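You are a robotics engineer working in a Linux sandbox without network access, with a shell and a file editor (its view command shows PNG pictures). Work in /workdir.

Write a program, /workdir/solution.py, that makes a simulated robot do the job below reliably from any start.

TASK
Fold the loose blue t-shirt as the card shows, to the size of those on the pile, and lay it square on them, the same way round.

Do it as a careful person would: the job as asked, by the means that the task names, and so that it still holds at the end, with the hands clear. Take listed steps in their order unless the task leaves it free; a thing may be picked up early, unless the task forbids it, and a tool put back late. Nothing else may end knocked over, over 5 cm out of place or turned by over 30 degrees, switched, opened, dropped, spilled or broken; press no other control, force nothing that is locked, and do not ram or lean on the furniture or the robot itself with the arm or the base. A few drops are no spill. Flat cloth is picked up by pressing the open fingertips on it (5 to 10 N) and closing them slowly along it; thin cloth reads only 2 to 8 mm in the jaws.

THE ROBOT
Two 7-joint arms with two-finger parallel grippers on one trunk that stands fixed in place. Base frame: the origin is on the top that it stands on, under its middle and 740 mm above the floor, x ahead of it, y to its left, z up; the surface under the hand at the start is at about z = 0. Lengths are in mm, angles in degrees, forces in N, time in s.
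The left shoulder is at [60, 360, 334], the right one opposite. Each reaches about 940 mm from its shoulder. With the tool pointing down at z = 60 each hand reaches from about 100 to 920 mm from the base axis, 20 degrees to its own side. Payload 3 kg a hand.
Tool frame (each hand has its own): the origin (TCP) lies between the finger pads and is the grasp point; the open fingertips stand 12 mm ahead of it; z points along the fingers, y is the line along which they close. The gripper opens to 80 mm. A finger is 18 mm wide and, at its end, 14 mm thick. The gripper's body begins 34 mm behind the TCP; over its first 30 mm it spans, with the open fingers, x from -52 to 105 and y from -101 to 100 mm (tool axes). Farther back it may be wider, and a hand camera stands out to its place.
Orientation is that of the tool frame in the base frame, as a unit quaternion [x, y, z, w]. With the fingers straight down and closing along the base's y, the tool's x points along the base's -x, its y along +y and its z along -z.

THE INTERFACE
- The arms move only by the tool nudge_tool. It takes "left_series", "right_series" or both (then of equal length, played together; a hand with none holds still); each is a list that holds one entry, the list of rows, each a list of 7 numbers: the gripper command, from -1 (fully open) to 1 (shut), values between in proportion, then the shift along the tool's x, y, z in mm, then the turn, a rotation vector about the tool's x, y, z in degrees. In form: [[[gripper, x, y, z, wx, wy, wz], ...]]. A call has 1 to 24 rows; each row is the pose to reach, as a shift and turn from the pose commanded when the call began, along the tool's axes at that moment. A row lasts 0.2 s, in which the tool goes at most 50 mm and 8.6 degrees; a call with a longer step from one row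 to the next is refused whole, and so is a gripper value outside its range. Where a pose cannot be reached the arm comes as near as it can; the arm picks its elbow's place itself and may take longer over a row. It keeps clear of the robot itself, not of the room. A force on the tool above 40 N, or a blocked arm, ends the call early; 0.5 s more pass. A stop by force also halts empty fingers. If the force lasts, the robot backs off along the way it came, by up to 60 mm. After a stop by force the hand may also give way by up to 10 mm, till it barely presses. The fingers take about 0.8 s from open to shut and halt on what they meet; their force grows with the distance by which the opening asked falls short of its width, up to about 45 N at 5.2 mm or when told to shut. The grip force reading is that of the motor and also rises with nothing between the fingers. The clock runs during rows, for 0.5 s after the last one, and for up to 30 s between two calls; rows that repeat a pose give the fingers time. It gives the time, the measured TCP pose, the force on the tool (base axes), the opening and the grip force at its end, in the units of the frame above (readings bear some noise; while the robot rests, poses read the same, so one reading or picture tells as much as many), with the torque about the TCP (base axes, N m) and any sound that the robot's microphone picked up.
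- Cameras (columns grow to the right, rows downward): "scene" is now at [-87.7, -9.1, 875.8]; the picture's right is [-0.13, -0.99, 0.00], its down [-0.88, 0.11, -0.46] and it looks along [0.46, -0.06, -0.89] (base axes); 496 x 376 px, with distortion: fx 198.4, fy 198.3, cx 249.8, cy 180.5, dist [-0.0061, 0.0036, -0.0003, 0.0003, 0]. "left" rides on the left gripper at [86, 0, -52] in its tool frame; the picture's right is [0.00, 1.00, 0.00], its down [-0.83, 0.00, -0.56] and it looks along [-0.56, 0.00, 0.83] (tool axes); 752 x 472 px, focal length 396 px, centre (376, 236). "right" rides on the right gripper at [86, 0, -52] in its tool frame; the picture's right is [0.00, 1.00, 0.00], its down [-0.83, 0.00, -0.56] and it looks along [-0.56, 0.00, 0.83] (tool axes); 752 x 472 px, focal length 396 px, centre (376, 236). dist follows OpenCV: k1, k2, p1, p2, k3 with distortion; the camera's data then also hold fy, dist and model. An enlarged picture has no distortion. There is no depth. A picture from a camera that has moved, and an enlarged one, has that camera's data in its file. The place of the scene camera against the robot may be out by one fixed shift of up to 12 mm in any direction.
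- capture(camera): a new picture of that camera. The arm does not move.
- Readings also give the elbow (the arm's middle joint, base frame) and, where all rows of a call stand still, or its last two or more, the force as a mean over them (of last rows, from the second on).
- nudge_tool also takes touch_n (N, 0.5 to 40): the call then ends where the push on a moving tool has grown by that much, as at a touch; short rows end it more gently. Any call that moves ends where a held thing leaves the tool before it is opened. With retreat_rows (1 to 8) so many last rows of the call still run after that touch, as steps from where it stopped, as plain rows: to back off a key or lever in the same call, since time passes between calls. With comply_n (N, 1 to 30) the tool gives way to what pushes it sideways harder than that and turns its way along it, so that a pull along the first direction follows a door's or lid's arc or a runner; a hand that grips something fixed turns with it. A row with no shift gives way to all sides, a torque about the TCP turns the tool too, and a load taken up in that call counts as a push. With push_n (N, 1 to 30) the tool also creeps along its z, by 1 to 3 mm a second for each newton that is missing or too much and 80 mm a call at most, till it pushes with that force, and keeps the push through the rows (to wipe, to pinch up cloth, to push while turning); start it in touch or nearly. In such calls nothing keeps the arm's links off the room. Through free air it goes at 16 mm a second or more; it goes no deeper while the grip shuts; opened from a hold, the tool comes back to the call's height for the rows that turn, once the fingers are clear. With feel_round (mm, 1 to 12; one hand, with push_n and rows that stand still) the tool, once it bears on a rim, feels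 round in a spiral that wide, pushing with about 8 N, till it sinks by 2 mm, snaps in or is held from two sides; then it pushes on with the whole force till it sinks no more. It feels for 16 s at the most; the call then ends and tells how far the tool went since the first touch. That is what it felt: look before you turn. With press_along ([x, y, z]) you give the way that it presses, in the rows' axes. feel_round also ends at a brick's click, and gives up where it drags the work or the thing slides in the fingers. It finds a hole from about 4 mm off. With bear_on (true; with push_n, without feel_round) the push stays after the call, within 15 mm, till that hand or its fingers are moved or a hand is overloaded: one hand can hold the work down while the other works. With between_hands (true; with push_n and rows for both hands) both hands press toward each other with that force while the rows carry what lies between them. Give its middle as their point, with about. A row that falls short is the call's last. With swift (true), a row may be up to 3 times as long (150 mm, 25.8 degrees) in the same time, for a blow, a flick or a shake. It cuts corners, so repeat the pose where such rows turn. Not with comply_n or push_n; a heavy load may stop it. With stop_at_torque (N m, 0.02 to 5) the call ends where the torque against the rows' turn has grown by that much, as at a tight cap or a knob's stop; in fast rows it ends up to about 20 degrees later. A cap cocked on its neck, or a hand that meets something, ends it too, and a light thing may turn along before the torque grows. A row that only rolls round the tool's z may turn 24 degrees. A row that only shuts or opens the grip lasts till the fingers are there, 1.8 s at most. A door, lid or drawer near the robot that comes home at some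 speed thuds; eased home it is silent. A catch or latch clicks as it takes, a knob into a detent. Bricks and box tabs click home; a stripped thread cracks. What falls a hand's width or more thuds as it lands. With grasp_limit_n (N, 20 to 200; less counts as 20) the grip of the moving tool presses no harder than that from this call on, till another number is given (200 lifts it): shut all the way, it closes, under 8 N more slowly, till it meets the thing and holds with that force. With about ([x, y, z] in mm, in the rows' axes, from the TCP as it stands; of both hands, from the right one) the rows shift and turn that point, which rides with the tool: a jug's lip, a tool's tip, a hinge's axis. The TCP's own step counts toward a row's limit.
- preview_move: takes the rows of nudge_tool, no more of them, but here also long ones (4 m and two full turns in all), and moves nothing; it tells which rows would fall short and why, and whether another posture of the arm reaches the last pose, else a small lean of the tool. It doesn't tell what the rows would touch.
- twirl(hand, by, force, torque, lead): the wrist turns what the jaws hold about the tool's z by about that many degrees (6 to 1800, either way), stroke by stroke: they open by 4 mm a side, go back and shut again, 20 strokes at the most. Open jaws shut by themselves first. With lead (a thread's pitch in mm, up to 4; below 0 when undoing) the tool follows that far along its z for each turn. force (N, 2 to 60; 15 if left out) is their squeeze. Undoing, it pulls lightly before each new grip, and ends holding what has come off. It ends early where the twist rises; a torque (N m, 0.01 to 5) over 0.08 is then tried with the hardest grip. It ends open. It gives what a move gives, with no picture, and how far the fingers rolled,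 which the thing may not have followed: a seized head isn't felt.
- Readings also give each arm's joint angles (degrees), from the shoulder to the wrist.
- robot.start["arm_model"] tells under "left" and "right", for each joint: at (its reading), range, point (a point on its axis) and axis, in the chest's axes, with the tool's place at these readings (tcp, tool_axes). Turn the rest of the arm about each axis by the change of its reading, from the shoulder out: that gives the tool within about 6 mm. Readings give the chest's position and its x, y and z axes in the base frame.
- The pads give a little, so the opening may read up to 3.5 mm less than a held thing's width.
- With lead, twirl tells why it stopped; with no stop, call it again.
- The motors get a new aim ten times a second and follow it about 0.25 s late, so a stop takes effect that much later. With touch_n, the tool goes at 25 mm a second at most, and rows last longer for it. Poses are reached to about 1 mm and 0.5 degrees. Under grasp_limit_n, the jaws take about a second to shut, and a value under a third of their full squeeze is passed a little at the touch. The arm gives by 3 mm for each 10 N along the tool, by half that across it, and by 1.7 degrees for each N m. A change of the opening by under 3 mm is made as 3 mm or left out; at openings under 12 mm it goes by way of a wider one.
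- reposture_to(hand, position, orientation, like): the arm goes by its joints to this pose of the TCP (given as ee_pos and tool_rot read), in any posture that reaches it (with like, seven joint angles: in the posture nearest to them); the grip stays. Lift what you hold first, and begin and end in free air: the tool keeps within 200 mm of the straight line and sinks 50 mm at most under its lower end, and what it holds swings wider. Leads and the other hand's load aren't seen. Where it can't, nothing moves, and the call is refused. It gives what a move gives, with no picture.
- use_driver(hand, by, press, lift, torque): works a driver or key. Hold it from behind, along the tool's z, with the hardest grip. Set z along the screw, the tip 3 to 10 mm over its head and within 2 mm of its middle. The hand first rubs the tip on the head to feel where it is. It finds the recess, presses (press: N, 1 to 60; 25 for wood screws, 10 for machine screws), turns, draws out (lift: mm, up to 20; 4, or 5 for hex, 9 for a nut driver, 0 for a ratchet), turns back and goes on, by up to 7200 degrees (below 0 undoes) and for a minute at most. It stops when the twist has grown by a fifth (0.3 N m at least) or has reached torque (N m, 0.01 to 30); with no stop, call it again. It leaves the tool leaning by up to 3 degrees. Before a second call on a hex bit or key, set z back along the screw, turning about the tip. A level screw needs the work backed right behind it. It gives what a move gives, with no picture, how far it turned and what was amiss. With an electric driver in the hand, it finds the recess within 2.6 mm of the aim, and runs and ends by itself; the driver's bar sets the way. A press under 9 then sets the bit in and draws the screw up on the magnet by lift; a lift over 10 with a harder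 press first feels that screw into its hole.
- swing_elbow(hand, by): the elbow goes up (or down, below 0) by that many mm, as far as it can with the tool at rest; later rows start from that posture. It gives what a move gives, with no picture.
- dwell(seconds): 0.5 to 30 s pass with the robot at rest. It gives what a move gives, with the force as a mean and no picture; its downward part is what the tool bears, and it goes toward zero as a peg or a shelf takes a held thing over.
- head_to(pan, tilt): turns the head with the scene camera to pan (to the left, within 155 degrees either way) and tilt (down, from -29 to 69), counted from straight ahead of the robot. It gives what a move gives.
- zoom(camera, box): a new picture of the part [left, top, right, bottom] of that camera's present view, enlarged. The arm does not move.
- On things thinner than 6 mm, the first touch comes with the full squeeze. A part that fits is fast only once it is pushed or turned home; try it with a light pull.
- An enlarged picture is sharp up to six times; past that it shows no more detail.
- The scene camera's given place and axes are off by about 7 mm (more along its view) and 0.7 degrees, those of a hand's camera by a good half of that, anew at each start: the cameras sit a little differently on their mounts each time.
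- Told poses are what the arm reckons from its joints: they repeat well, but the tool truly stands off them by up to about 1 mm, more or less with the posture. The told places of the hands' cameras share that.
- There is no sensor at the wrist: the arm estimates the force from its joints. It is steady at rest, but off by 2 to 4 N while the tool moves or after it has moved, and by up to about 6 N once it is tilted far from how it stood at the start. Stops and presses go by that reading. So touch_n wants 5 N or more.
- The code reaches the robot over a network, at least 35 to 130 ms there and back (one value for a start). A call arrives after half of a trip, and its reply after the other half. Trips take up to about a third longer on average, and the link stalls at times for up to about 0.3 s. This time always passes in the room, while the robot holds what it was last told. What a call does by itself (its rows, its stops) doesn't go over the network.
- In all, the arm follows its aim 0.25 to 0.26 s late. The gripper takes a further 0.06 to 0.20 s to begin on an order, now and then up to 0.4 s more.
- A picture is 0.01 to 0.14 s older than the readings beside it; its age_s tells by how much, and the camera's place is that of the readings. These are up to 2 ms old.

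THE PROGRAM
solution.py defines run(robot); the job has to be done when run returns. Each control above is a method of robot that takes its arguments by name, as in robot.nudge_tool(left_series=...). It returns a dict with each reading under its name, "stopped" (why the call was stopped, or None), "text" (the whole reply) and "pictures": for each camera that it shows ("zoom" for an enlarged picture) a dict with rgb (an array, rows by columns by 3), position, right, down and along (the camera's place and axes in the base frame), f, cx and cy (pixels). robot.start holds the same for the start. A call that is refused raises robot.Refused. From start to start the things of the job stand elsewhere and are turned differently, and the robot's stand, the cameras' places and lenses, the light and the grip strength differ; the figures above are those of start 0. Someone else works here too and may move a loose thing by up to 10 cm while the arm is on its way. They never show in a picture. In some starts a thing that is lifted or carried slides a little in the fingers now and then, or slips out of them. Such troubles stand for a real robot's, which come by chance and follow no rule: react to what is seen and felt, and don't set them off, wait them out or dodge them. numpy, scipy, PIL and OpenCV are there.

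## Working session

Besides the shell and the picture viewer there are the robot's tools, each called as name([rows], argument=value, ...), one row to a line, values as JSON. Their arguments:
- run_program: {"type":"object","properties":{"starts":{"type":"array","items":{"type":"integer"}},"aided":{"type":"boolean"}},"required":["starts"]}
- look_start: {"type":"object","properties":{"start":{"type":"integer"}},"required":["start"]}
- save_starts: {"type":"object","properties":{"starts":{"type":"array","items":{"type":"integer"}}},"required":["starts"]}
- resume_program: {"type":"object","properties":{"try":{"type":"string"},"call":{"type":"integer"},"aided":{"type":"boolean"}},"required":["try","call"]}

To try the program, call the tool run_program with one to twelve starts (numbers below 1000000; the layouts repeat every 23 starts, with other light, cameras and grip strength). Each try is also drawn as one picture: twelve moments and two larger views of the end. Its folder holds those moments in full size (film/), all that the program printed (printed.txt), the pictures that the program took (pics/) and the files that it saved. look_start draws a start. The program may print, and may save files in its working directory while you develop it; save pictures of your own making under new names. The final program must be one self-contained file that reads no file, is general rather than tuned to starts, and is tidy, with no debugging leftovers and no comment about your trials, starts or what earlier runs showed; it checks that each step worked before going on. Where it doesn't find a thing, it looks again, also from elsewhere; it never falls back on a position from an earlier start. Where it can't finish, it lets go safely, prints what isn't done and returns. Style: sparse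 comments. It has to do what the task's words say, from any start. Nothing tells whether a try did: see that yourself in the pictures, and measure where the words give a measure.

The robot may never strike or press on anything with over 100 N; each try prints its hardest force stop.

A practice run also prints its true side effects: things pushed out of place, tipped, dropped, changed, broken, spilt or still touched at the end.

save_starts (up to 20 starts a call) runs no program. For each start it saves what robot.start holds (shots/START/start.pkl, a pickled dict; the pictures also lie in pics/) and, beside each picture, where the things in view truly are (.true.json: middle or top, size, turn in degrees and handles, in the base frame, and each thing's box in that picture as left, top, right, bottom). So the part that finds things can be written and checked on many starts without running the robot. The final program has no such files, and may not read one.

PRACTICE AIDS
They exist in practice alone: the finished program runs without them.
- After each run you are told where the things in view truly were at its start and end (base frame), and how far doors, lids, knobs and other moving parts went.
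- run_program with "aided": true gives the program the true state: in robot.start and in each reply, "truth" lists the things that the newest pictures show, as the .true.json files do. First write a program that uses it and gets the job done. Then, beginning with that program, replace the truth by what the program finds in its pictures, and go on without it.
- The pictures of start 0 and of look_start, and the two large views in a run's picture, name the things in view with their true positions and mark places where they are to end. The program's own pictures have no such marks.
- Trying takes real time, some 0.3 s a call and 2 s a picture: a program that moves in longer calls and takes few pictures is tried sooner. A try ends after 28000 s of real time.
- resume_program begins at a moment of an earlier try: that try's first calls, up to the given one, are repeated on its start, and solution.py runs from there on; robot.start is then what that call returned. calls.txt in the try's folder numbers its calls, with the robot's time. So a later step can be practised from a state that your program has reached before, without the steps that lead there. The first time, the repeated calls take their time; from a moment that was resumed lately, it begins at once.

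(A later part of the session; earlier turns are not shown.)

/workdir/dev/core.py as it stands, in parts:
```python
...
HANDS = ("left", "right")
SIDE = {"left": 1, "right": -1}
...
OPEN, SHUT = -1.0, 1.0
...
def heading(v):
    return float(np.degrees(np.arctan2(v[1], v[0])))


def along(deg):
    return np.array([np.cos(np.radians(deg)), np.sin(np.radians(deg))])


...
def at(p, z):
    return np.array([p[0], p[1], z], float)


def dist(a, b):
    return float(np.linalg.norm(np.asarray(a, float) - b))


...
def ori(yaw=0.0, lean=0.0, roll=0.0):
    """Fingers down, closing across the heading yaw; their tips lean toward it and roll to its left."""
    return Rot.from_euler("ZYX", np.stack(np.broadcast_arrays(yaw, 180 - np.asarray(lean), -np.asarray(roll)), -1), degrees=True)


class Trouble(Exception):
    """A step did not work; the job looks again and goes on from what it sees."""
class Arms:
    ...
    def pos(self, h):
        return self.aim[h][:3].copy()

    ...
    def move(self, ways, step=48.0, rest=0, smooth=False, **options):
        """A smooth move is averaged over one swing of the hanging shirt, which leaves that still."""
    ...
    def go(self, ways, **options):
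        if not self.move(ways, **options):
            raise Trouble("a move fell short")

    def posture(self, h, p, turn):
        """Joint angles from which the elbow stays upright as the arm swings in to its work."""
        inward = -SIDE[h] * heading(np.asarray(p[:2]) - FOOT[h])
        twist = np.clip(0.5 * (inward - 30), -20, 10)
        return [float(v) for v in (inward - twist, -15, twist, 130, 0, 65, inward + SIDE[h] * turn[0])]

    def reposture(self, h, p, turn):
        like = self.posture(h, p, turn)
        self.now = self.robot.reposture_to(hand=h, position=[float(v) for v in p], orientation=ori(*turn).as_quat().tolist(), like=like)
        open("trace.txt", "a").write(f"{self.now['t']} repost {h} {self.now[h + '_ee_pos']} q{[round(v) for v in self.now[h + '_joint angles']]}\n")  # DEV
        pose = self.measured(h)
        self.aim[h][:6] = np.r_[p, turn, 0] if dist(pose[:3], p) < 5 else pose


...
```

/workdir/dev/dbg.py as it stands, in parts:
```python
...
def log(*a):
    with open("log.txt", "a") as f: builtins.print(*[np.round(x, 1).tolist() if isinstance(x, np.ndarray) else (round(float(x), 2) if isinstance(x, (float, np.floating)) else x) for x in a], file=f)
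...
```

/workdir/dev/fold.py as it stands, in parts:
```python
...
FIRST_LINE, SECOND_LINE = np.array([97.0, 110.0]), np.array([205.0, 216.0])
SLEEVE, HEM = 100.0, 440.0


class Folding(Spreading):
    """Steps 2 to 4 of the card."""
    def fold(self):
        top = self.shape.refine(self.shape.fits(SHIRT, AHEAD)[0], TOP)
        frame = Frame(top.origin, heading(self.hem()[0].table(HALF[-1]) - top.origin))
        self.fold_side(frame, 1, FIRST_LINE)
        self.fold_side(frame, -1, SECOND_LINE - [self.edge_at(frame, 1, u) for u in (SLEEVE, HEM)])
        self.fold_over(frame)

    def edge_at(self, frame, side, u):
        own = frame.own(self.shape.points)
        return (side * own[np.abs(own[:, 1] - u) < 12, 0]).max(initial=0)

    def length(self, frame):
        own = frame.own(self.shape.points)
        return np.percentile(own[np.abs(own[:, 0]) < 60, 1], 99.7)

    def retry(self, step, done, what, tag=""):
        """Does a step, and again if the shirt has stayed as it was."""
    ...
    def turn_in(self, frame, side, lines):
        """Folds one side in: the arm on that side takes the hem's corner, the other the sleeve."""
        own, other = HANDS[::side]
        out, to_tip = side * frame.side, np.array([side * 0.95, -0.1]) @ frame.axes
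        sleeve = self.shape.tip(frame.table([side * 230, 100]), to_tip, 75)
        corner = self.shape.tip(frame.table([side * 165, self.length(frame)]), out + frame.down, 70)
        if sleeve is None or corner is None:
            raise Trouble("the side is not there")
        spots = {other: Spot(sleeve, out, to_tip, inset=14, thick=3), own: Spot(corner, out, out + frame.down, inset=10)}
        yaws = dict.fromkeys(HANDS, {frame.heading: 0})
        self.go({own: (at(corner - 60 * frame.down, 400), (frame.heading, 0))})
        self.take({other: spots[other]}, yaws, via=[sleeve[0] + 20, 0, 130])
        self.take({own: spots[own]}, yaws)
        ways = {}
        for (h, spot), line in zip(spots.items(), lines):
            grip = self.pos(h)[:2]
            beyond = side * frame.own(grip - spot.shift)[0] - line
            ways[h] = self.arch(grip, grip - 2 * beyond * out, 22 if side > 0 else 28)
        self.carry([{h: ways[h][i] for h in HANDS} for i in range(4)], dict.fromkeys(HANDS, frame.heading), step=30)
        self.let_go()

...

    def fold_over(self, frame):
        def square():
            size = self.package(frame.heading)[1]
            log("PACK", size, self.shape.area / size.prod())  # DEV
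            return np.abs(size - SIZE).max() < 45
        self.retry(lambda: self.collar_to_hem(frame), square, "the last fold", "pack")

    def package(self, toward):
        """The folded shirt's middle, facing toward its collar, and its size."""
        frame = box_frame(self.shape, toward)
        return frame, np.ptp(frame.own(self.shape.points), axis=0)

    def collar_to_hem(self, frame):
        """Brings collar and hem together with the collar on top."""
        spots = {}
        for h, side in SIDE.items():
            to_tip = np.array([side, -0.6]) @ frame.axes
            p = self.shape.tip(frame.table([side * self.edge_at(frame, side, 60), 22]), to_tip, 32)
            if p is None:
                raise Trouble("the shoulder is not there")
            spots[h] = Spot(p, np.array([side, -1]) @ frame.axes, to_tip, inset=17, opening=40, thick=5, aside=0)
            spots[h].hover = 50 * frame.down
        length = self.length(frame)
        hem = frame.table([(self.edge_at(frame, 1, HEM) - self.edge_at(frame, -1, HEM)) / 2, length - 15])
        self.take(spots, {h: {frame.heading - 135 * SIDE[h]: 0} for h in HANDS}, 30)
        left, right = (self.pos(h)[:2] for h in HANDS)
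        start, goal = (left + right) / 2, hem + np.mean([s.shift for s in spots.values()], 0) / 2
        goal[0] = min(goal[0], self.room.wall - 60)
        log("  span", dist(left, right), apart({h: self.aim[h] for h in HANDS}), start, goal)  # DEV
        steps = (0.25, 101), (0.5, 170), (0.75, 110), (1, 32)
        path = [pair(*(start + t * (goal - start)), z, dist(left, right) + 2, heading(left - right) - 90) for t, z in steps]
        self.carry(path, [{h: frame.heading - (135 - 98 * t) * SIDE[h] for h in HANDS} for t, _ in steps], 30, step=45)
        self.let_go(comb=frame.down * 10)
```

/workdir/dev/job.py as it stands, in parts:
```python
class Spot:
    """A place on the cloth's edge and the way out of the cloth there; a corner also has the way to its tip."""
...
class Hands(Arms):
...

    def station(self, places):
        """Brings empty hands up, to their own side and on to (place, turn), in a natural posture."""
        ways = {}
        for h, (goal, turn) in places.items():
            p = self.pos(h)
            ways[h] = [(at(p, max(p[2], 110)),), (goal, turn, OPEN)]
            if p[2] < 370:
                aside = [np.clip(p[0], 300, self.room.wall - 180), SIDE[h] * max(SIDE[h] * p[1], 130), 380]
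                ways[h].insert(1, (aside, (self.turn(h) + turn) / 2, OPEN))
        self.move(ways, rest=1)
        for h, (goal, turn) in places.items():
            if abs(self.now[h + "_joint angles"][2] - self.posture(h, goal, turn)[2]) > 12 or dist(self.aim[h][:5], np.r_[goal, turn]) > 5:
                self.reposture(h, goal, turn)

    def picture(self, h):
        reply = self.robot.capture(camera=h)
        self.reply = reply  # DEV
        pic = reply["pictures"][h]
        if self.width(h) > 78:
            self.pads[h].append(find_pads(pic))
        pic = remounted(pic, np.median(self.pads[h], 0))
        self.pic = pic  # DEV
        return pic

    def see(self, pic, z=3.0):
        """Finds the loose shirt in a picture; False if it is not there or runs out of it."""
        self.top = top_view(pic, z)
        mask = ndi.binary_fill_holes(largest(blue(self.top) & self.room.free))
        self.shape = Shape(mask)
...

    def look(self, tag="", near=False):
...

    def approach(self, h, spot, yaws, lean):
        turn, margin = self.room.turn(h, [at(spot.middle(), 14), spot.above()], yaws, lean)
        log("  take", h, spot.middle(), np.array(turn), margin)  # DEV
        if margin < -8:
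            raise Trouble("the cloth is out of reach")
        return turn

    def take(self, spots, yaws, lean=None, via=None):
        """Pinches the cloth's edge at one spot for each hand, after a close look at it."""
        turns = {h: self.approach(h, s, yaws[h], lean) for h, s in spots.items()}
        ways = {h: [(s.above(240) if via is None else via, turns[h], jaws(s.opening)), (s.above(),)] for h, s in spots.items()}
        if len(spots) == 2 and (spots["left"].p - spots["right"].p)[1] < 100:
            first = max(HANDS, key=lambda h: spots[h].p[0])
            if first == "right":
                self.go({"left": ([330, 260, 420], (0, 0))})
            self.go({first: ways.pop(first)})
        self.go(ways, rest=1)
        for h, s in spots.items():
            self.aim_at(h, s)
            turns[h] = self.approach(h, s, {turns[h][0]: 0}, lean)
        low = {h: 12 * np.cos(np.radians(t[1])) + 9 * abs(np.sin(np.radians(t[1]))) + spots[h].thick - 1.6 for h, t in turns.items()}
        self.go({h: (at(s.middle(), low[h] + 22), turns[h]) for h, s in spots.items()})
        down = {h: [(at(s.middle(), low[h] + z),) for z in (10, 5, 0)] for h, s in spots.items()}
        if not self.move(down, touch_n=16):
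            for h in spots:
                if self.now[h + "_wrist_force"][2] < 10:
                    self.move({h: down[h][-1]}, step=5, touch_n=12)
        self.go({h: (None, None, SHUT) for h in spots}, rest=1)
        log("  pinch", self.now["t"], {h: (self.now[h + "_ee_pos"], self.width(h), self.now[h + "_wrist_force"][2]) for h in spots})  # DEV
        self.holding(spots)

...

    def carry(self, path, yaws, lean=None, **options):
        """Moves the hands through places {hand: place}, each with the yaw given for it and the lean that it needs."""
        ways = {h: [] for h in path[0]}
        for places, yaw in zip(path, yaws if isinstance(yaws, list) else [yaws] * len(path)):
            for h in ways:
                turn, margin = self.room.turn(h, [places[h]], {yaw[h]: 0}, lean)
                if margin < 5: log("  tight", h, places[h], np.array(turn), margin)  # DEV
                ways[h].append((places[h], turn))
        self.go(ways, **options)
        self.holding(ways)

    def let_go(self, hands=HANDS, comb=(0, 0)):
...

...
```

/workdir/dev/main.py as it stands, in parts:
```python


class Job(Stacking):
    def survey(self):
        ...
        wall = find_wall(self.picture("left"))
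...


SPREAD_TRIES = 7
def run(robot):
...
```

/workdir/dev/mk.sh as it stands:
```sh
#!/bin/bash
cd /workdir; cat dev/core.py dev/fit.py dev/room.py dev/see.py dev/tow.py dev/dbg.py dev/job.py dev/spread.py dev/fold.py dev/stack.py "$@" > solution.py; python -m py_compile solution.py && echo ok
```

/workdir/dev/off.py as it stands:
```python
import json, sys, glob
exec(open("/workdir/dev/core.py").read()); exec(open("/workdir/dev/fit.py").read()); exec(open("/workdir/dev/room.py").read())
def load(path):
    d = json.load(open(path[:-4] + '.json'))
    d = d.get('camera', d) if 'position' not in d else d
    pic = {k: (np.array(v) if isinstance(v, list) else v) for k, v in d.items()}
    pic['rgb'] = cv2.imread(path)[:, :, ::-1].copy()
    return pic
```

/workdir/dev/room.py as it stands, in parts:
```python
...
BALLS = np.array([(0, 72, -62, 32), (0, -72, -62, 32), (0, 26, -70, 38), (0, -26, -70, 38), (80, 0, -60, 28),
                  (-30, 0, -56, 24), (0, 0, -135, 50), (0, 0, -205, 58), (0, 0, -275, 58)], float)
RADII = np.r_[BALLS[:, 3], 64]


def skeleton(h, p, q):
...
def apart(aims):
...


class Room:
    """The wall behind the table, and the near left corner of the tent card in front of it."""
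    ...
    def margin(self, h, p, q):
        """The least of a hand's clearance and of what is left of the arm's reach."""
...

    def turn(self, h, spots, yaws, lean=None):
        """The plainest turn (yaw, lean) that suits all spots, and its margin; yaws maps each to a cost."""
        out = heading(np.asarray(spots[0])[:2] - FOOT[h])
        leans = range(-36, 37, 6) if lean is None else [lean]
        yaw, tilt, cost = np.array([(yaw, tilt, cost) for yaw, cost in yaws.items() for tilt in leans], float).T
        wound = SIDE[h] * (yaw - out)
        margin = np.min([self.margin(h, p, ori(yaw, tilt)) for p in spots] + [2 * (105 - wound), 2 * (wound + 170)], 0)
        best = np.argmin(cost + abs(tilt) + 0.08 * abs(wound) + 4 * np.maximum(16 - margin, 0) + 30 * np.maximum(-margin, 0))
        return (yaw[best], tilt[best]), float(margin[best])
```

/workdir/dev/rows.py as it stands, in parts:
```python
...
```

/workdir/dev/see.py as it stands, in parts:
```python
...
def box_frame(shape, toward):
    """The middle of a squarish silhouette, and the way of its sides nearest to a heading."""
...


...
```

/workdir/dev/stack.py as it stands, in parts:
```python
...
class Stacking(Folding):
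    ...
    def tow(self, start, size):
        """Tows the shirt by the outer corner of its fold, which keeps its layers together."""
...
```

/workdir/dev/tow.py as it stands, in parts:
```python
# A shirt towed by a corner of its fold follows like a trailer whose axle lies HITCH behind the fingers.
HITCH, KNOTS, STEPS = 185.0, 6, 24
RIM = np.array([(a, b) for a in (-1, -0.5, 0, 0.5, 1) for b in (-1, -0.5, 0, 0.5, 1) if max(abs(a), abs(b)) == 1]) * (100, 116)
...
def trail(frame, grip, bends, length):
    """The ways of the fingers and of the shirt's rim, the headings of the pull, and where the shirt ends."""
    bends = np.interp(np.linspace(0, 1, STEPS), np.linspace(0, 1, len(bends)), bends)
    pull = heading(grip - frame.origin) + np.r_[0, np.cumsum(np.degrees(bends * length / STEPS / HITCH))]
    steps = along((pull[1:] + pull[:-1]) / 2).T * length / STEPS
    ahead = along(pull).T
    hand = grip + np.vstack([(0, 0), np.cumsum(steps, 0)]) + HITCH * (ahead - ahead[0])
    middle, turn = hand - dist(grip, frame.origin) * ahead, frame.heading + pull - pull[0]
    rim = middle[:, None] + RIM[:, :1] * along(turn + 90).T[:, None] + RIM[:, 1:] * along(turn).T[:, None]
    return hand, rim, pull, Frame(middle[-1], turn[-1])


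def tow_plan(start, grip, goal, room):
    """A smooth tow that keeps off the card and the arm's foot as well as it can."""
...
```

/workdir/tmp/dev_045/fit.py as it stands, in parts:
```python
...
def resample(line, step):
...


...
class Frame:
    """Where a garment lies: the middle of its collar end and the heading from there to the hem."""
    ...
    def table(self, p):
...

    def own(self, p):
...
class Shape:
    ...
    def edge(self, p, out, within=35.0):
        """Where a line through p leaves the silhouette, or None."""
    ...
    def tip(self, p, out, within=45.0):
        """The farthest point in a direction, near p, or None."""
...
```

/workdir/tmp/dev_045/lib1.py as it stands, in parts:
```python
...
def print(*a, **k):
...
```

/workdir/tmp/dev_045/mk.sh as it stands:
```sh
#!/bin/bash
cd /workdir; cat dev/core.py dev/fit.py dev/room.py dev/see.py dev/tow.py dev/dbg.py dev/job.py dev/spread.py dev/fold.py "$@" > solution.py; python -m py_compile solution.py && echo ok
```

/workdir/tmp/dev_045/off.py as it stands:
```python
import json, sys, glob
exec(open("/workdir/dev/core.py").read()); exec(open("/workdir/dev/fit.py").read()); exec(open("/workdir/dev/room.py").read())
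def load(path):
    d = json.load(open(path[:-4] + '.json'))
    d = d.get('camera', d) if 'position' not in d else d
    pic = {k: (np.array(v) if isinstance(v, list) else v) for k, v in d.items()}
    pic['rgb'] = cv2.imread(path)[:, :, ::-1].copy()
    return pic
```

View /workdir/tmp/m.png

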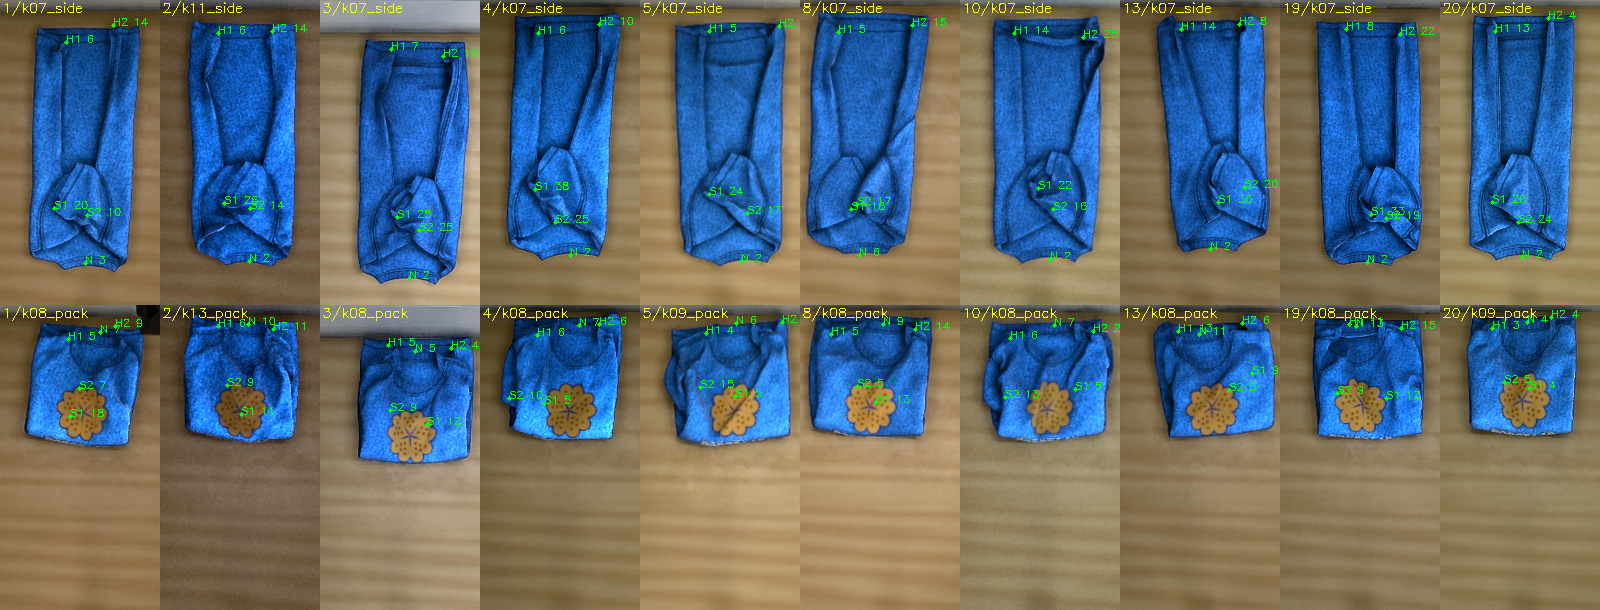

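```bash
cd /workdir; for k in 1 2 3 4 5 8 10 13 19 20; do echo "$k $(sed -n '/^FLAT/,$p' runs/048_start$k/log.txt | grep fine | sed -E 's/\.[0-9]+//g; s/  fine (.)[a-z]+ (\[[^]]*\]).*/\1\2/; s/, /,/' | tr '\n' ' ') | $(sed -n '/^FLAT/,$p' runs/048_start$k/log.txt | grep pinch | grep -oE '\]\), [0-9.]+' | cut -c5- | tr '\n' ' ')"; done
cat > tmp/t26.py <<'E'
exec(open('/workdir/dev/off.py').read()); exec(open('/workdir/dev/see.py').read()); exec(open('/workdir/dev/tow.py').read()); import pickle,re,ast
obs={1:12,2:-7,3:1,4:-4,5:11,8:-2,13:8,19:11,20:-5}; D=[]
for k in obs:
    L=open(f'runs/048_start{k}/log.txt').read().split('\n'); g=lambda p:[l for l in L if l.startswith(p)][-1]
    num=lambda l:[float(v) for v in re.findall(r'-?\d+\.?\d*',l)]
    r,p,t=num(g('room')),num(g('pile')),num(g('TOW')); R=Room(r[0],Frame(r[1:3],r[3])); P=Frame(p[:2],p[2]); S=Frame(t[:2],t[2])
    hand,_,pull,end=tow_plan(S,S.table(t[5:7]),P,R); D.append((k,hand,pull[0],end.heading-P.heading))
def sim(hand,p0,delta,hitch,hitch2):
    a=p0-delta; H=resample(hand,5.0)
    for i,(u,v) in enumerate(zip(H,H[1:])): a+=np.degrees(np.sin(np.radians(heading(v-u)-a))*5/(hitch if i<len(H)-70 else hitch2))
    return a+delta
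for name,f,x0 in (('2',lambda x:(x[0],x[1],x[1]),[10,150]),('3',lambda x:x,[10,150,150])):
    res=lambda x:[sim(h,p0,*f(x))-sim(h,p0,0,185,185)+e-obs[k] for k,h,p0,e in D]
    s=least_squares(res,x0); print(s.x.round(1),s.fun.round(1))
E
python tmp/t26.py; grep -n -E "capture|reposture" runs/048_start5/calls.txt | sed -n '18,30p' | cut -c1-80; grep -E "pinch|span" runs/048_start5/log.txt | tail -5 | cut -c1-60
```

```text
1 r[6,4] l[10,4] l[8,4] r[10,2] l[6,4] r[2,6] r[6,-6]  | 
2 r[6,-2] l[4,0] l[6,-4] r[6,-6] l[0,-6] r[-2,-2] r[2,-8]  | 
3 r[2,0] l[2,2] l[2,-2] r[2,-2] l[0,0] r[-2,0] r[0,0]  | 
4 r[-2,0] l[0,-2] l[0,-2] r[2,-4] l[-2,-2] r[-2,0] r[2,0]  | 
5 r[2,0] l[6,-2] l[4,-2] r[6,-6] l[0,-2] r[0,-2] r[0,-10]  | 
8 r[-2,6] l[0,6] l[0,2] r[-4,4] l[-12,4] r[-10,6] r[-4,4]  | 
10 r[0,-2] l[2,0] l[6,-4] r[4,-4] l[-2,-6] r[-4,-2]  | 
13 r[-2,-4] l[0,2] l[0,-2] r[-2,-6] l[-8,-4] r[2,-4] r[2,-4]  | 
19 r[0,0] l[2,2] l[8,0] r[4,-2] l[-2,-4] r[-2,-2] r[2,-6]  | 
20 r[-2,4] l[0,2] l[-2,0] r[-2,-2] l[-6,0] r[-4,2] r[-4,-4]  | 
[  8.1 114.5] [-2.1  1.1 -0.6  1.7  0.4 -3.2  3.2 -2.4  1.9]
[  8.2   3.3 112.9] [-1.9  0.9 -1.   2.1  0.5 -3.5  2.9 -2.1  2.1]
64:64 129.9 s capture
71:71 144.9 s reposture_to
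72:72 145.0 s capture
75:75 151.8 s capture
80:80 158.1 s capture
87:87 172.1 s reposture_to
88:88 172.2 s capture
90:90 177.5 s capture
91:91 177.7 s capture
99:99 198.7 s reposture_to
100:100 202.9 s reposture_to
101:101 203.0 s capture
103:103 208.9 s reposture_to
  pinch 155.8 {'left': ([351.1, -243.6, 16.7], 2.4, 4.8)}
  pinch 162.6 {'right': ([677.7, -134.4, 17.0], 3.6, 4.8)}
  pinch 183.6 {'left': ([235.5, 57.4, 18.0], 2.7, 0.5), 'rig
  span 150.11 28.37 [242.4, -16.9] [668.0, -10.6]
  pinch 228.3 {'right': ([501.0, -119.1, 20.2], 5.7, 9.3)}
```

```bash
cd /workdir
python - <<'E'
def sub(f, a, b):
    s = open(f).read(); assert a in s, (f, a); open(f, 'w').write(s.replace(a, b, 1))
f='dev/fold.py'; s=open(f).read()
s=s[:s.index('    def collar_to_hem')]+'''    def strip(self):
        """The middle line of the shirt with its sides in, from the collar tips on."""
        frame = box_frame(self.shape, 0)
        frame = Frame(frame.table([0, frame.own(self.shape.points)[:, 1].min()]), frame.heading)
        us = np.arange(60, 450, 30)
        slope, v = np.polyfit(us, [(self.edge_at(frame, 1, u) - self.edge_at(frame, -1, u)) / 2 for u in us], 1)
        return Frame(frame.table([v, 0]), frame.heading + np.degrees(slope))

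    def collar_to_hem(self):
        """Rolls the collar half over onto the hem half, low enough to keep the sleeves shut in."""
        frame, spots = self.strip(), {}
        for h, side in SIDE.items():
            to_tip = np.array([side, -0.6]) @ frame.axes
            p = self.shape.tip(frame.table([side * self.edge_at(frame, side, 60), 22]), to_tip, 32)
            if p is None:
                raise Trouble("the shoulder is not there")
            spots[h] = Spot(p, np.array([side, -1]) @ frame.axes, to_tip, inset=17, opening=40, thick=5, aside=0)
            spots[h].hover = 50 * frame.down
        self.take(spots, {h: {frame.heading - 135 * SIDE[h]: 0} for h in HANDS}, 30)
        shift = np.mean([s.shift for s in spots.values()], 0)
        starts = np.array([self.pos(h)[:2] for h in HANDS])
        v, u = frame.own(starts - shift).T
        goals = frame.table(np.c_[v, self.length(frame) - 15 - (u - u.mean())]) + shift
        goals -= frame.down * max(goals[:, 0].max() - (self.room.wall - 68), 0)
        log("  span", dist(*starts), apart({h: self.aim[h] for h in HANDS}), v, u, self.length(frame), goals)  # DEV
        path = [dict(zip(HANDS, (at(p, z) for p in starts + t * (goals - starts)))) for t, z, _ in ROLL]
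        self.carry(path, [{h: frame.heading - yaw * SIDE[h] for h in HANDS} for _, _, yaw in ROLL], 30, step=45)
        self.let_go()
'''
s=s.replace('''    def fold_over(self, frame):
        def square():
            size = self.package(frame.heading)[1]''','''    def fold_over(self):
        def square():
            size = self.package(0)[1]''').replace('self.retry(lambda: self.collar_to_hem(frame), square','self.retry(self.collar_to_hem, square').replace('self.fold_over(frame)','self.fold_over()')
s=s.replace('SLEEVE, HEM = 100.0, 440.0\n','SLEEVE, HEM = 100.0, 440.0\n# The last fold: share of the way, height and yaw of the hands.\nROLL = [(0.12, 65, 115), (0.4, 85, 70), (0.8, 62, 45), (1, 32, 45)]\n')
s=s.replace('''        self.go({own: (at(corner - 60 * frame.down, 400), (frame.heading, 0))})
        self.take({other: spots[other]}, yaws, via=[sleeve[0] + 20, 0, 130])''','''        self.go({own: (at(corner - 70 * frame.down + 30 * out, 400), (frame.heading, 0)),
                 other: (at(frame.table([-side * 130, 130]), 300), (frame.heading, 0))})
        self.take({other: spots[other]}, yaws, via=at(frame.table([0, 130]), 130))''')
open(f,'w').write(s)
sub('dev/tow.py','HITCH, KNOTS, STEPS = 185.0, 6, 24','HITCH, SKEW, KNOTS, STEPS = 115.0, 8.0, 6, 24')
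sub('dev/tow.py','pull = heading(grip - frame.origin) +','pull = heading(grip - frame.origin) - SKEW +')
sub('dev/tow.py','middle, turn = hand - dist(grip, frame.origin) * ahead,','middle, turn = hand - dist(grip, frame.origin) * along(pull + SKEW).T,')
E
cat > dev/devlib.py <<'E'


def scan(j, tag):
    """Stereo pictures of the package on the table."""
    j.see(j.pic); f = j.package(0)[0]; x = min(f.origin[0] - 60, j.room.wall - 230); pics = []
    for dx, dy in ((0, 0), (0, 60), (-60, 0), (0, -60)):
        j.go({"left": ([x + dx, f.origin[1] + dy, 400], (0, -18))}, rest=1); pics.append(j.picture("left"))
    pickle.dump(dict(pics=pics, truth=j.reply.get("truth"), pile=(f.origin, f.heading, 0)), open(f"{tag}.pkl", "wb"))
def resume(robot, wall=None, card=((450, -450), 0)):
    j = Job(robot)
    if wall: j.room = Room(wall, Frame(*card))
    else: j.survey()
    return j
E
python - <<'E'
s=open('/workdir/dev/main.py').read(); i=s.index('SPREAD_TRIES')
open('/workdir/dev/top.py','w').write(s[:i].rstrip()+'\n'); open('/workdir/dev/main.py','w').write('\n\n'+s[i:])
E
sed -i 's#dev/stack.py#dev/stack.py dev/top.py dev/devlib.py#' dev/mk.sh
cat > dev/r1.py <<'E'
def run(robot):
    j = resume(robot, 728); j.look("strip"); j.fold_over(); scan(j, "end")
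E
dev/mk.sh dev/main.py;  python dev/mock.py 3 flat half strip pack; grep -E "span|tight|CRASH|Error|GAVE|TOW" tmp/mock/log.txt | cut -c1-200; dev/mk.sh dev/r1.py
```

```text
ok
  span 500
  span 168.88 46.91 [83.3, -85.6] [44.6, 47.5] 472.27 [[601.8, 101.7], [603.2, -67.2]]
  tight left [237.5, 92.4, 65.0] [-113.5, 30.0] -2.63
  tight right [244.0, -76.3, 65.0] [116.5, 30.0] 3.78
TOW [495.4, 15.1] 1.47 [215.4, 245.0] [-91.7, -105.8] [19.3, -650.8] 759.92
ok
```

resume_program(try="048_start5", call=88, aided=true)

```text
start 5: the program crashed; ended at 213 s after 27 calls; force stops 7, the hardest at 72 N; side effects: none; picture: runs/049_start5/film.png
truly, at the start (base frame, mm): blue t-shirt middle [238.0, -140.0, 26.0], its own corners (two of the hem, then the upper outer ends) [[182.0, -161.0, 6.0], [211.0, -115.0, 2.0], [247.0, -174.0, 1.0], [243.0, 6.0, 7.0]], the middle of its top edge [280.0, -104.0, 2.0], 20% lying open; folded blue t-shirt middle [164.0, -570.0, 52.0], turned -72.0 degrees; folded blue t-shirt middle [175.0, -566.0, 31.0], turned -71.0 degrees; folding card middle [504.0, -673.0, 133.0], turned -81.0 degrees
truly, at the end (base frame, mm): blue t-shirt middle [576.0, -15.0, 12.0], its own corners (two of the hem, then the upper outer ends) [[702.0, 33.0, 5.0], [715.0, -112.0, 16.0], [532.0, 9.0, 7.0], [600.0, -42.0, 10.0]], the middle of its top edge [684.0, -29.0, 6.0], 32% lying open; folded blue t-shirt middle [164.0, -570.0, 52.0], turned -72.0 degrees
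Traceback (most recent call last):
  File "solution.py", line 1065, in run
    j = resume(robot, 728); j.look("strip"); j.fold_over(); scan(j, "end")
                                             ~~~~~~~~~~~^^
  File "solution.py", line 942, in fold_over
    self.retry(self.collar_to_hem, square, "the last fold", "pack")
    ~~~~~~~~~~^^^^^^^^^^^^^^^^^^^^^^^^^^^^^^^^^^^^^^^^^^^^^^^^^^^^^
  File "solution.py", line 893, in retry
    self.look(tag)
    ~~~~~~~~~^^^^^
  File "solution.py", line 631, in look
    raise Trouble("the shirt is not to be seen")
<run_path>.Trouble: the shirt is not to be seen
```

```bash
cd /workdir; cut -c1-200 runs/049_start5/log.txt; Z=1 python dev/ends.py 1 end runs/049_start5
```

```text
  take left [250.8, 70.1] [-134.3, 30.0] 9.96
  take right [255.9, -95.7] [135.7, 30.0] 9.96
  fine left [0.0, -2.0] [-16.6, -13.2]
  take left [234.2, 56.9] [-134.3, 30.0] 9.96
  fine right [4.0, -4.0] [-1.3, -0.1]
  take right [254.6, -95.8] [135.7, 30.0] 9.96
  pinch 185.8 {'left': ([232.7, 57.0, 19.0], 2.1, -0.8), 'right': ([255.1, -95.2, 19.2], 3.6, 3.5)}
  span 154.1 32.78 [72.4, -80.6] [23.2, 41.5] 486.22 [[660.0, 62.5], [643.6, -90.8]]
197.0 SHORT left [641.7, 73.3, 149.6, -41.1, 26.0, 0.0] aim [438.0, 70.0, 620.0, 0.0, -27.0, 0.0] [8.2, 44.4, 24.3, 81.1, 163.8, -32.8, -187.0] left hand out of reach, approached as far as the arm can
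197.0 SHORT right [615.8, -101.8, 186.8, 39.2, 25.9, -0.0] aim [360.0, -420.0, 430.0, 0.0, 0.0, 0.0] [75.0, 25.4, -48.5, 124.8, 65.1, 23.3, -63.4] left hand out of reach, approached as far as the arm 
204.9 STOP stopped in row 3 (left hand): the force on the tool passed its limit at 72 N (the readings are from after the stop); the
204.9 SHORT left [677.6, 7.9, 269.7, -92.7, 77.3, 32.5] aim [340.0, 70.0, 620.0, 0.0, -27.0, 0.0] [-1.6, 25.2, 28.5, 111.8, 124.2, 38.5, -158.5] left joints allow a turn about the tool's z of: [50.0, 
207.9 STOP stopped in row 2 (left hand): the force on the tool passed its limit at 40 N (the readings are from after the stop); the
207.9 SHORT left [677.3, 2.7, 273.7, -91.8, 78.3, 28.3] aim [340.0, -90.0, 620.0, 0.0, -27.0, 0.0] [-1.9, 25.7, 28.5, 111.1, 119.1, 40.4, -154.1] left joints allow a turn about the tool's z of: [60.0,
211.3 STOP stopped in row 3 (left hand): the force on the tool passed its limit at 62 N (the readings are from after the stop); the
211.3 SHORT left [668.7, 1.4, 283.7, -87.4, 79.8, 20.7] aim [438.0, 240.0, 620.0, 0.0, -27.0, 0.0] [-3.1, 24.4, 29.2, 112.3, 115.1, 43.2, -149.4] left joints allow a turn about the tool's z of: [60.0,Traceback (most recent call last):
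  File "/workdir/dev/ends.py", line 17, in <module>
    ims+=[ims[0]*0]*(-len(ims)%cols)
          ~~~^^^
IndexError: list index out of range
```

View /workdir/tmp/m.png

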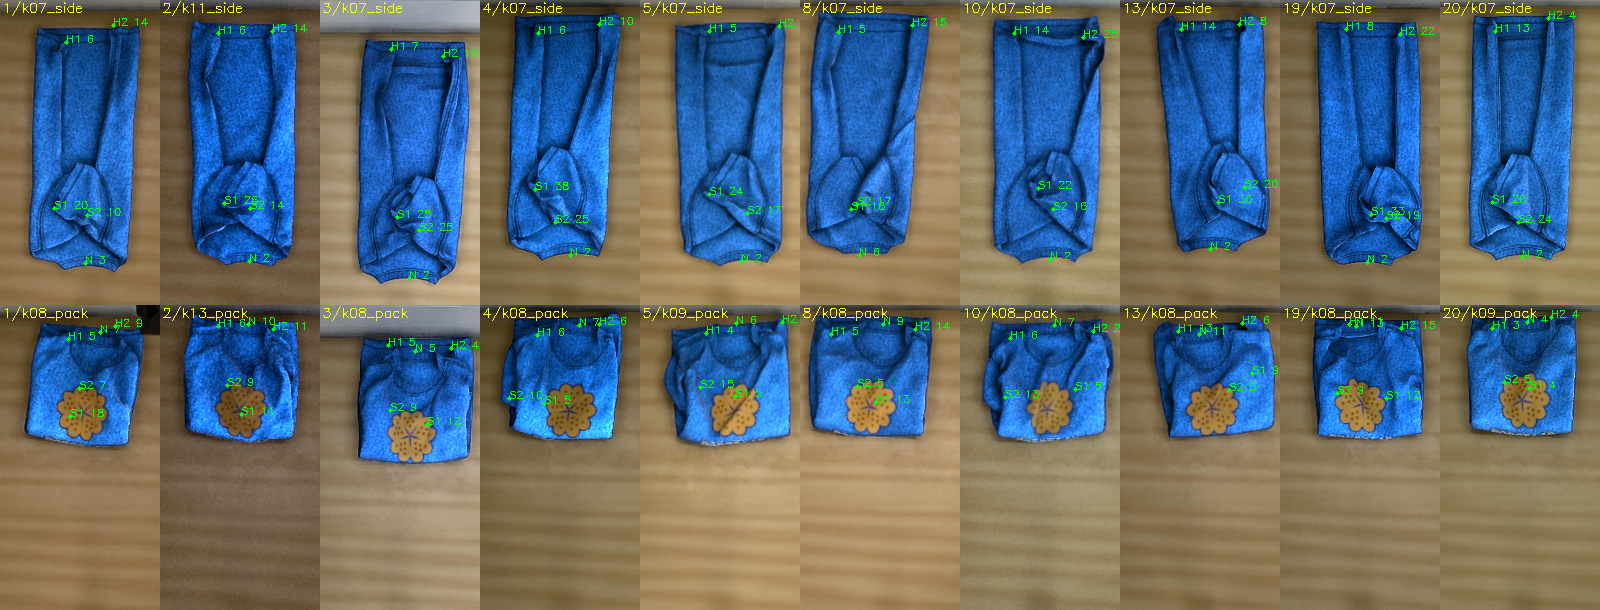

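```bash
cd /workdir
python - <<'E'
def sub(f, a, b):
    s = open(f).read(); assert a in s, (f, a); open(f, 'w').write(s.replace(a, b, 1))
j='dev/job.py'; s=open(j).read()
a=s.index('    def station'); b=s.index('    def picture')
s=s[:a]+'''    def withdraw(self, hands):
        """Brings empty hands up, away from the wall and to their own side, without turning them."""
        ways = {}
        for h in hands:
            x, y, z = self.pos(h)
            if z < 370 or x > self.room.wall - 200:
                aside = [np.clip(x, 300, self.room.wall - 260), SIDE[h] * max(SIDE[h] * y, 130), max(z, 380)]
                ways[h] = [([min(x, self.room.wall - 75), y, max(z, 110)],), (aside, None, OPEN)]
        if ways:
            self.move(ways)

    def station(self, places):
        """Brings empty hands to (place, turn), in a natural posture."""
        self.withdraw(places)
        plain = {h: (*place, OPEN) for h, place in places.items() if abs(self.now[h + "_joint angles"][4]) < 125}
        if plain:
            self.move(plain, rest=1)
        for h, (goal, turn) in places.items():
            if abs(self.now[h + "_joint angles"][2] - self.posture(h, goal, turn)[2]) > 12 or dist(self.aim[h][:5], np.r_[goal, turn]) > 5:
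                if self.pos(h)[0] < self.room.wall - 190:
                    self.reposture(h, goal, turn)

'''+s[b:]
s=s.replace('def approach(self, h, spot, yaws, lean):','def approach(self, h, spot, yaws, leans):').replace('yaws, lean)\n        log("  take"','yaws, leans)\n        log("  take"')
s=s.replace('def take(self, spots, yaws, lean=None, via=None)','def take(self, spots, yaws, leans=LEANS, via=None)').replace('yaws[h], lean) for','yaws[h], leans) for').replace('{turns[h][0]: 0}, lean)','{turns[h][0]: 0}, leans)')
s=s.replace('def carry(self, path, yaws, lean=None,','def carry(self, path, yaws, leans=LEANS,').replace('{yaw[h]: 0}, lean)','{yaw[h]: 0}, leans)')
open(j,'w').write(s)
sub('dev/room.py','def turn(self, h, spots, yaws, lean=None):','def turn(self, h, spots, yaws, leans=LEANS):')
sub('dev/room.py','        leans = range(-36, 37, 6) if lean is None else [lean]\n','')
sub('dev/room.py','RADII = np.r_[BALLS[:, 3], 64]\n','RADII = np.r_[BALLS[:, 3], 64]\nLEANS = range(-36, 37, 6)\n')
f='dev/fold.py'
sub(f,'''            to_tip = np.array([side, -0.6]) @ frame.axes
            p = self.shape.tip(frame.table([side * self.edge_at(frame, side, 60), 22]), to_tip, 32)
            if p is None:
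                raise Trouble("the shoulder is not there")
            spots[h] = Spot(p, np.array([side, -1]) @ frame.axes, to_tip, inset=17, opening=40, thick=5, aside=0)
''','''            v = self.edge_at(frame, side, 70)
            p = self.shape.edge(frame.table([side * (v - 16), 35]), -frame.down)
            if p is None:
                raise Trouble("the shoulder is not there")
            spots[h] = Spot(p + np.array([side * 16, 4]) @ frame.axes, np.array([side, -1]) @ frame.axes, inset=17, opening=40, thick=5)
''')
sub(f,'for h in HANDS}, 30)','for h in HANDS}, [30])')
sub(f,'for _, _, yaw in ROLL], 30, step=45)','for _, _, yaw in ROLL], (18, 24, 30), step=45)')
E
dev/mk.sh dev/main.py;  python dev/mock.py 3 flat half strip pack; grep -E "span|tight|CRASH|Error|GAVE|TOW" tmp/mock/log.txt | cut -c1-200; dev/mk.sh dev/r1.py
```

```text
ok
  span 500
  span 168.02 46.03 [84.0, -84.0] [47.1, 46.3] 472.27 [[600.0, 102.4], [605.0, -65.6]]
  tight left [239.5, 93.2, 65.0] [-113.5, 30.0] -2.36
  tight right [243.2, -74.8, 65.0] [116.5, 18.0] 2.93
TOW [495.3, 15.0] 1.64 [215.7, 244.6] [-91.3, -106.0] [19.2, -650.3] 760.01
ok
```

resume_program(try="048_start5", call=88, aided=true)

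```text
start 5: the program ran to its end; ended at 206 s after 23 calls; force stops 0; side effects: none; picture: runs/050_start5/film.png
truly, at the start (base frame, mm): blue t-shirt middle [238.0, -140.0, 26.0], its own corners (two of the hem, then the upper outer ends) [[182.0, -161.0, 6.0], [211.0, -115.0, 2.0], [247.0, -174.0, 1.0], [243.0, 6.0, 7.0]], the middle of its top edge [280.0, -104.0, 2.0], 20% lying open; folded blue t-shirt middle [164.0, -570.0, 52.0], turned -72.0 degrees; folded blue t-shirt middle [175.0, -566.0, 31.0], turned -71.0 degrees; folding card middle [504.0, -673.0, 133.0], turned -81.0 degrees
truly, at the end (base frame, mm): blue t-shirt middle [595.0, -8.0, 12.0], its own corners (two of the hem, then the upper outer ends) [[714.0, 34.0, 5.0], [720.0, -111.0, 16.0], [550.0, 7.0, 8.0], [627.0, -20.0, 5.0]], the middle of its top edge [713.0, -23.0, 7.0], 31% lying open; folded blue t-shirt middle [164.0, -570.0, 52.0], turned -72.0 degrees
```

```bash
cd /workdir; cut -c1-200 runs/050_start5/log.txt; cut -c1-330 runs/050_start5/trace.txt | grep -oE "^[0-9.]+|q\[[^]]*\]|repost" | tr '\n' ' '; rm tmp/m.png; Z=1 python dev/ends.py 1 end runs/050_start5
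```

```text
  take left [247.3, 75.5] [-134.2, 30.0] 9.96
  take right [249.8, -102.5] [135.8, 30.0] 9.96
  fine left [0.0, -2.0] [9.7, -11.4]
  take left [257.0, 64.1] [-134.2, 30.0] 9.96
  fine right [4.0, -4.0] [12.0, 4.2]
  take right [261.8, -98.3] [135.8, 30.0] 9.96
  pinch 186.0 {'left': ([256.5, 64.1, 19.3], 5.4, 2.4), 'right': ([262.3, -97.7, 19.0], 4.2, 4.1)}
  span 162.42 40.45 [79.7, -82.7] [46.1, 48.6] 485.38 [[660.0, 69.7], [659.7, -92.8]]
   truth [[714, 34, 5], [720, -111, 16], [550, 7, 8], [627, -20, 5], [713, -23, 7]] top 45.0 corners [[500, -117], [730, -122], [728, 100], [494, 103]]
PACK [234.0, 244.0] 0.8
173.3 q[24, 10, 7, 60, 16, 132, 40] q[-9, -47, -2, 145, -1, 82, -10] 174.1 repost q[-9, -47, -2, 145, -1, 82, -10] 179.3 q[66, 4, -23, 156, 60, 38, -144] q[77, 3, -37, 157, 56, 39, -147] 180.7 q[71, 15, -18, 154, 81, 35, -158] q[78, 15, -30, 157, 79, 38, -162] 183.4 q[29, 20, 22, 153, 77, 23, -160] q[76, 20, -28, 154, 84, 39, -167] 186.0 q[29, 20, 22, 152, 77, 23, -160] q[76, 20, -27, 154, 84, 39, -167] 190.6 q[7, 46, 20, 115, 14, -7, -40] q[58, 49, -33, 107, 99, 27, -97] 192.0 q[7, 39, 20, 118, 14, -4, -39] q[59, 43, -35, 110, 92, 27, -92] 194.5 q[-6, -33, 32, 148, 44, 38, -47] q[55, -32, -28, 150, -11, 30, -10] 197.3 q[-16, 17, 62, 61, 5, 130, 50] q[22, -52, -24, 144, -18, 86, 9] 199.5 repost q[19, 11, 14, 60, 16, 131, 41] 201.9 q[23, 12, 15, 92, 8, 91, 37] 203.2 q[19, 6, 13, 100, 8, 90, 31] 204.5 q[23, 3, 17, 103, 11, 88, 39] 205.8 q[26, 20, 18, 81, 6, 93, 43] 
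```

View /workdir/tmp/m.png

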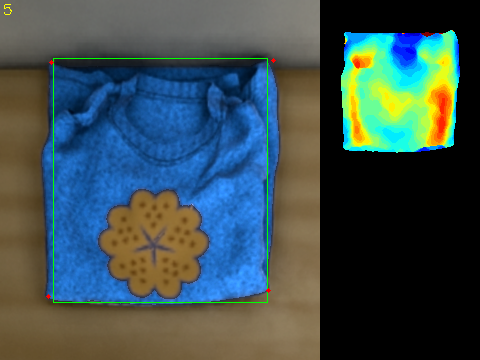

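```bash
cd /workdir; python - <<'E'
def sub(f, a, b):
    s = open(f).read(); assert a in s, (f, a); open(f, 'w').write(s.replace(a, b, 1))
f='dev/fold.py'
sub(f,'inset=17, opening=40, thick=5)','inset=10, opening=40, thick=4.5)')
sub(f,'self.length(frame) - 15 - (u - u.mean())','self.length(frame) + 8 - u')
sub(f,'ROLL = [(0.12, 65, 115), (0.4, 85, 70), (0.8, 62, 45), (1, 32, 45)]','ROLL = [(0.14, 65, 118), (0.45, 100, 85), (0.72, 115, 55), (1, 32, 45)]')
E
dev/mk.sh dev/r1.py
```

```text
ok
```

resume_program(try="048_start5", call=88, aided=true)

```text
start 5: the program ran to its end; ended at 206 s after 23 calls; force stops 0; side effects: none; picture: runs/051_start5/film.png
truly, at the start (base frame, mm): blue t-shirt middle [238.0, -140.0, 26.0], its own corners (two of the hem, then the upper outer ends) [[182.0, -161.0, 6.0], [211.0, -115.0, 2.0], [247.0, -174.0, 1.0], [243.0, 6.0, 7.0]], the middle of its top edge [280.0, -104.0, 2.0], 20% lying open; folded blue t-shirt middle [164.0, -570.0, 52.0], turned -72.0 degrees; folded blue t-shirt middle [175.0, -566.0, 31.0], turned -71.0 degrees; folding card middle [504.0, -673.0, 133.0], turned -81.0 degrees
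truly, at the end (base frame, mm): blue t-shirt middle [583.0, -11.0, 12.0], its own corners (two of the hem, then the upper outer ends) [[696.0, 35.0, 4.0], [704.0, -111.0, 17.0], [549.0, -3.0, 8.0], [603.0, -11.0, 5.0]], the middle of its top edge [705.0, -28.0, 6.0], 30% lying open; folded blue t-shirt middle [164.0, -570.0, 52.0], turned -72.0 degrees
```

```bash
cd /workdir; grep -E "pinch|span|truth|PACK|STOP|SHORT" runs/051_start5/log.txt | cut -c1-200 ; rm tmp/m.png; Z=1 python dev/ends.py 2 end runs/05[01]_start5
```

```text
  pinch 183.9 {'left': ([250.2, 67.7, 19.0], 3.9, 2.7), 'right': ([258.2, -102.4, 19.0], 4.2, 4.8)}
  span 171.66 49.7 [83.9, -87.7] [40.8, 44.7] 485.69 [[660.0, 73.9], [658.5, -97.7]]
   truth [[696, 35, 4], [704, -111, 17], [549, -3, 8], [603, -11, 5], [705, -28, 6]] top 38.0 corners [[479, -122], [718, -122], [708, 100], [483, 102]]
PACK [235.3, 237.0] 0.96
```

View /workdir/tmp/m.png

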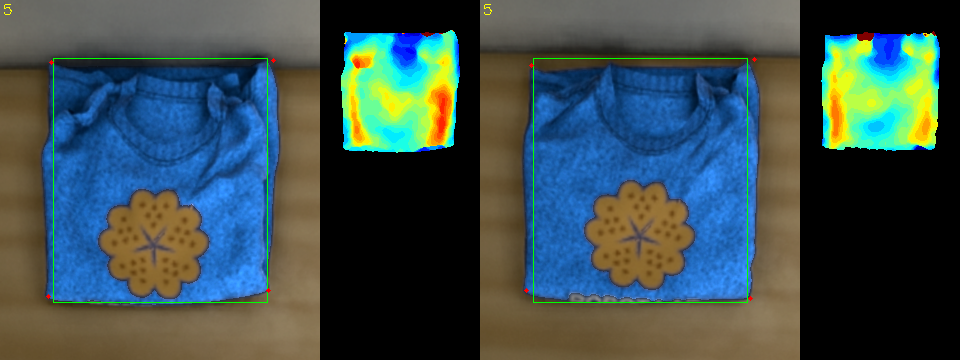

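```bash
cd /workdir
for k in 0 1 2 3 4 8 11 13; do echo "== $k"; grep -A7 "^HEM" runs/048_start$k/log.txt | grep -E "HEM|take|tight" | head -3 | cut -c1-110 | tr '\n' ' '; grep -B30 -m1 "^FLAT" runs/048_start$k/log.txt | grep -E "tight" | cut -c1-60| tr '\n' ' '; echo; done; python - <<'E'
exec(open('dev/off.py').read())
R=Room(682,Frame((440,-500),0))
for p in ((229,183),(260,183),(260,233),(290,233)):
    print(p, ' | '.join(f"{yaw}: "+' '.join(f"{min(R.margin('left',at(p,z),ori(yaw,l))[0] for z in (14,100)):.0f}" for l in (-12,0,12,24,36)) for yaw in (-115,-135,-155,-175)))
for p in ((290,233,250),(290,233,400),(340,233,300),(190,233,490),(150,165,490),(250,165,250)):
    print(p, ' | '.join(f"{yaw}: "+' '.join(f"{R.margin('left',np.array(p,float),ori(yaw,l))[0]:.0f}" for l in (-12,0,12)) for yaw in (-90,-135)))
E
python dev/rows.py 200 "_s[0-9]" runs/048_start{0,2,11}
```

```text
== 0
HEM [[212.3, -147.9], [219.1, 194.3]]   take left [229.5, 183.4] [-116.1, -36.0] 0.68   take right [223.2, -137.6] [113.9, -36.0] 18.04 
== 1
HEM [[316.4, -169.0], [306.3, 167.9]]   take left [317.2, 157.6] [-143.3, 24.0] 17.16   take right [326.7, -158.1] [136.7, 24.0] 17.12 
== 2
HEM [[349.9, -174.7], [343.4, 166.6]]   take left [354.2, 156.1] [-133.9, 6.0] 16.2   take right [360.4, -164.0] [136.1, 0.0] 14.7 
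== 3
HEM [[302.2, -177.4], [285.4, 160.5]]   take left [296.4, 150.4] [-122.1, -36.0] 19.18   take right [312.3, -166.4] [147.9, 24.0] 16.24 
== 4
HEM [[360.7, -141.5], [361.1, 200.3]]   take left [371.6, 189.5] [-135.1, 6.0] 16.13   take right [371.4, -131.0] [134.9, 0.0] 25.8 
== 8
HEM [[365.0, -57.6], [355.3, 277.0]]   take left [366.2, 266.6] [-133.3, 24.0] 19.85   take right [375.3, -46.7] [136.7, 0.0] 48.93 
== 11
HEM [[273.0, 17.5], [294.4, 348.0]]   take left [304.4, 336.8] [-148.7, 30.0] 9.49   take right [284.2, 27.4] [131.3, 0.0] 50.18 
== 13
HEM [[364.1, -167.8], [339.7, 177.2]]   take left [350.8, 167.1] [-131.0, 12.0] 14.82   take right [374.2, -156.7] [139.0, 0.0] 20.89 
(229, 183) -115: -22 -31 -33 -29 -25 | -135: -27 -31 -28 -21 -13 | -155: -32 -31 -23 -12 -0 | -175: -36 -31 -18 -4 -0
(260, 183) -115: -15 -22 -23 -20 -15 | -135: -20 -22 -18 -11 -2 | -155: -25 -22 -13 -2 -0 | -175: -29 -22 -9 6 -0
(260, 233) -115: -29 -34 -32 -27 -20 | -135: -33 -34 -27 -18 -7 | -155: -38 -34 -23 -9 -0 | -175: -42 -34 -19 -3 -0
(290, 233) -115: -20 -23 -22 -16 -9 | -135: -25 -23 -16 -7 -0 | -155: -29 -23 -12 2 -0 | -175: -34 -23 -8 9 -0
(290, 233, 250) -90: 2 -8 -15 | -135: -11 -8 -1
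(290, 233, 400) -90: 44 37 30 | -135: 33 37 41
(340, 233, 300) -90: 27 19 12 | -135: 13 19 26
(190, 233, 490) -90: 65 57 49 | -135: 57 57 57
(150, 165, 490) -90: 72 61 49 | -135: 65 61 56
(250, 165, 250) -90: 9 -5 -17 | -135: -3 -5 -3
```

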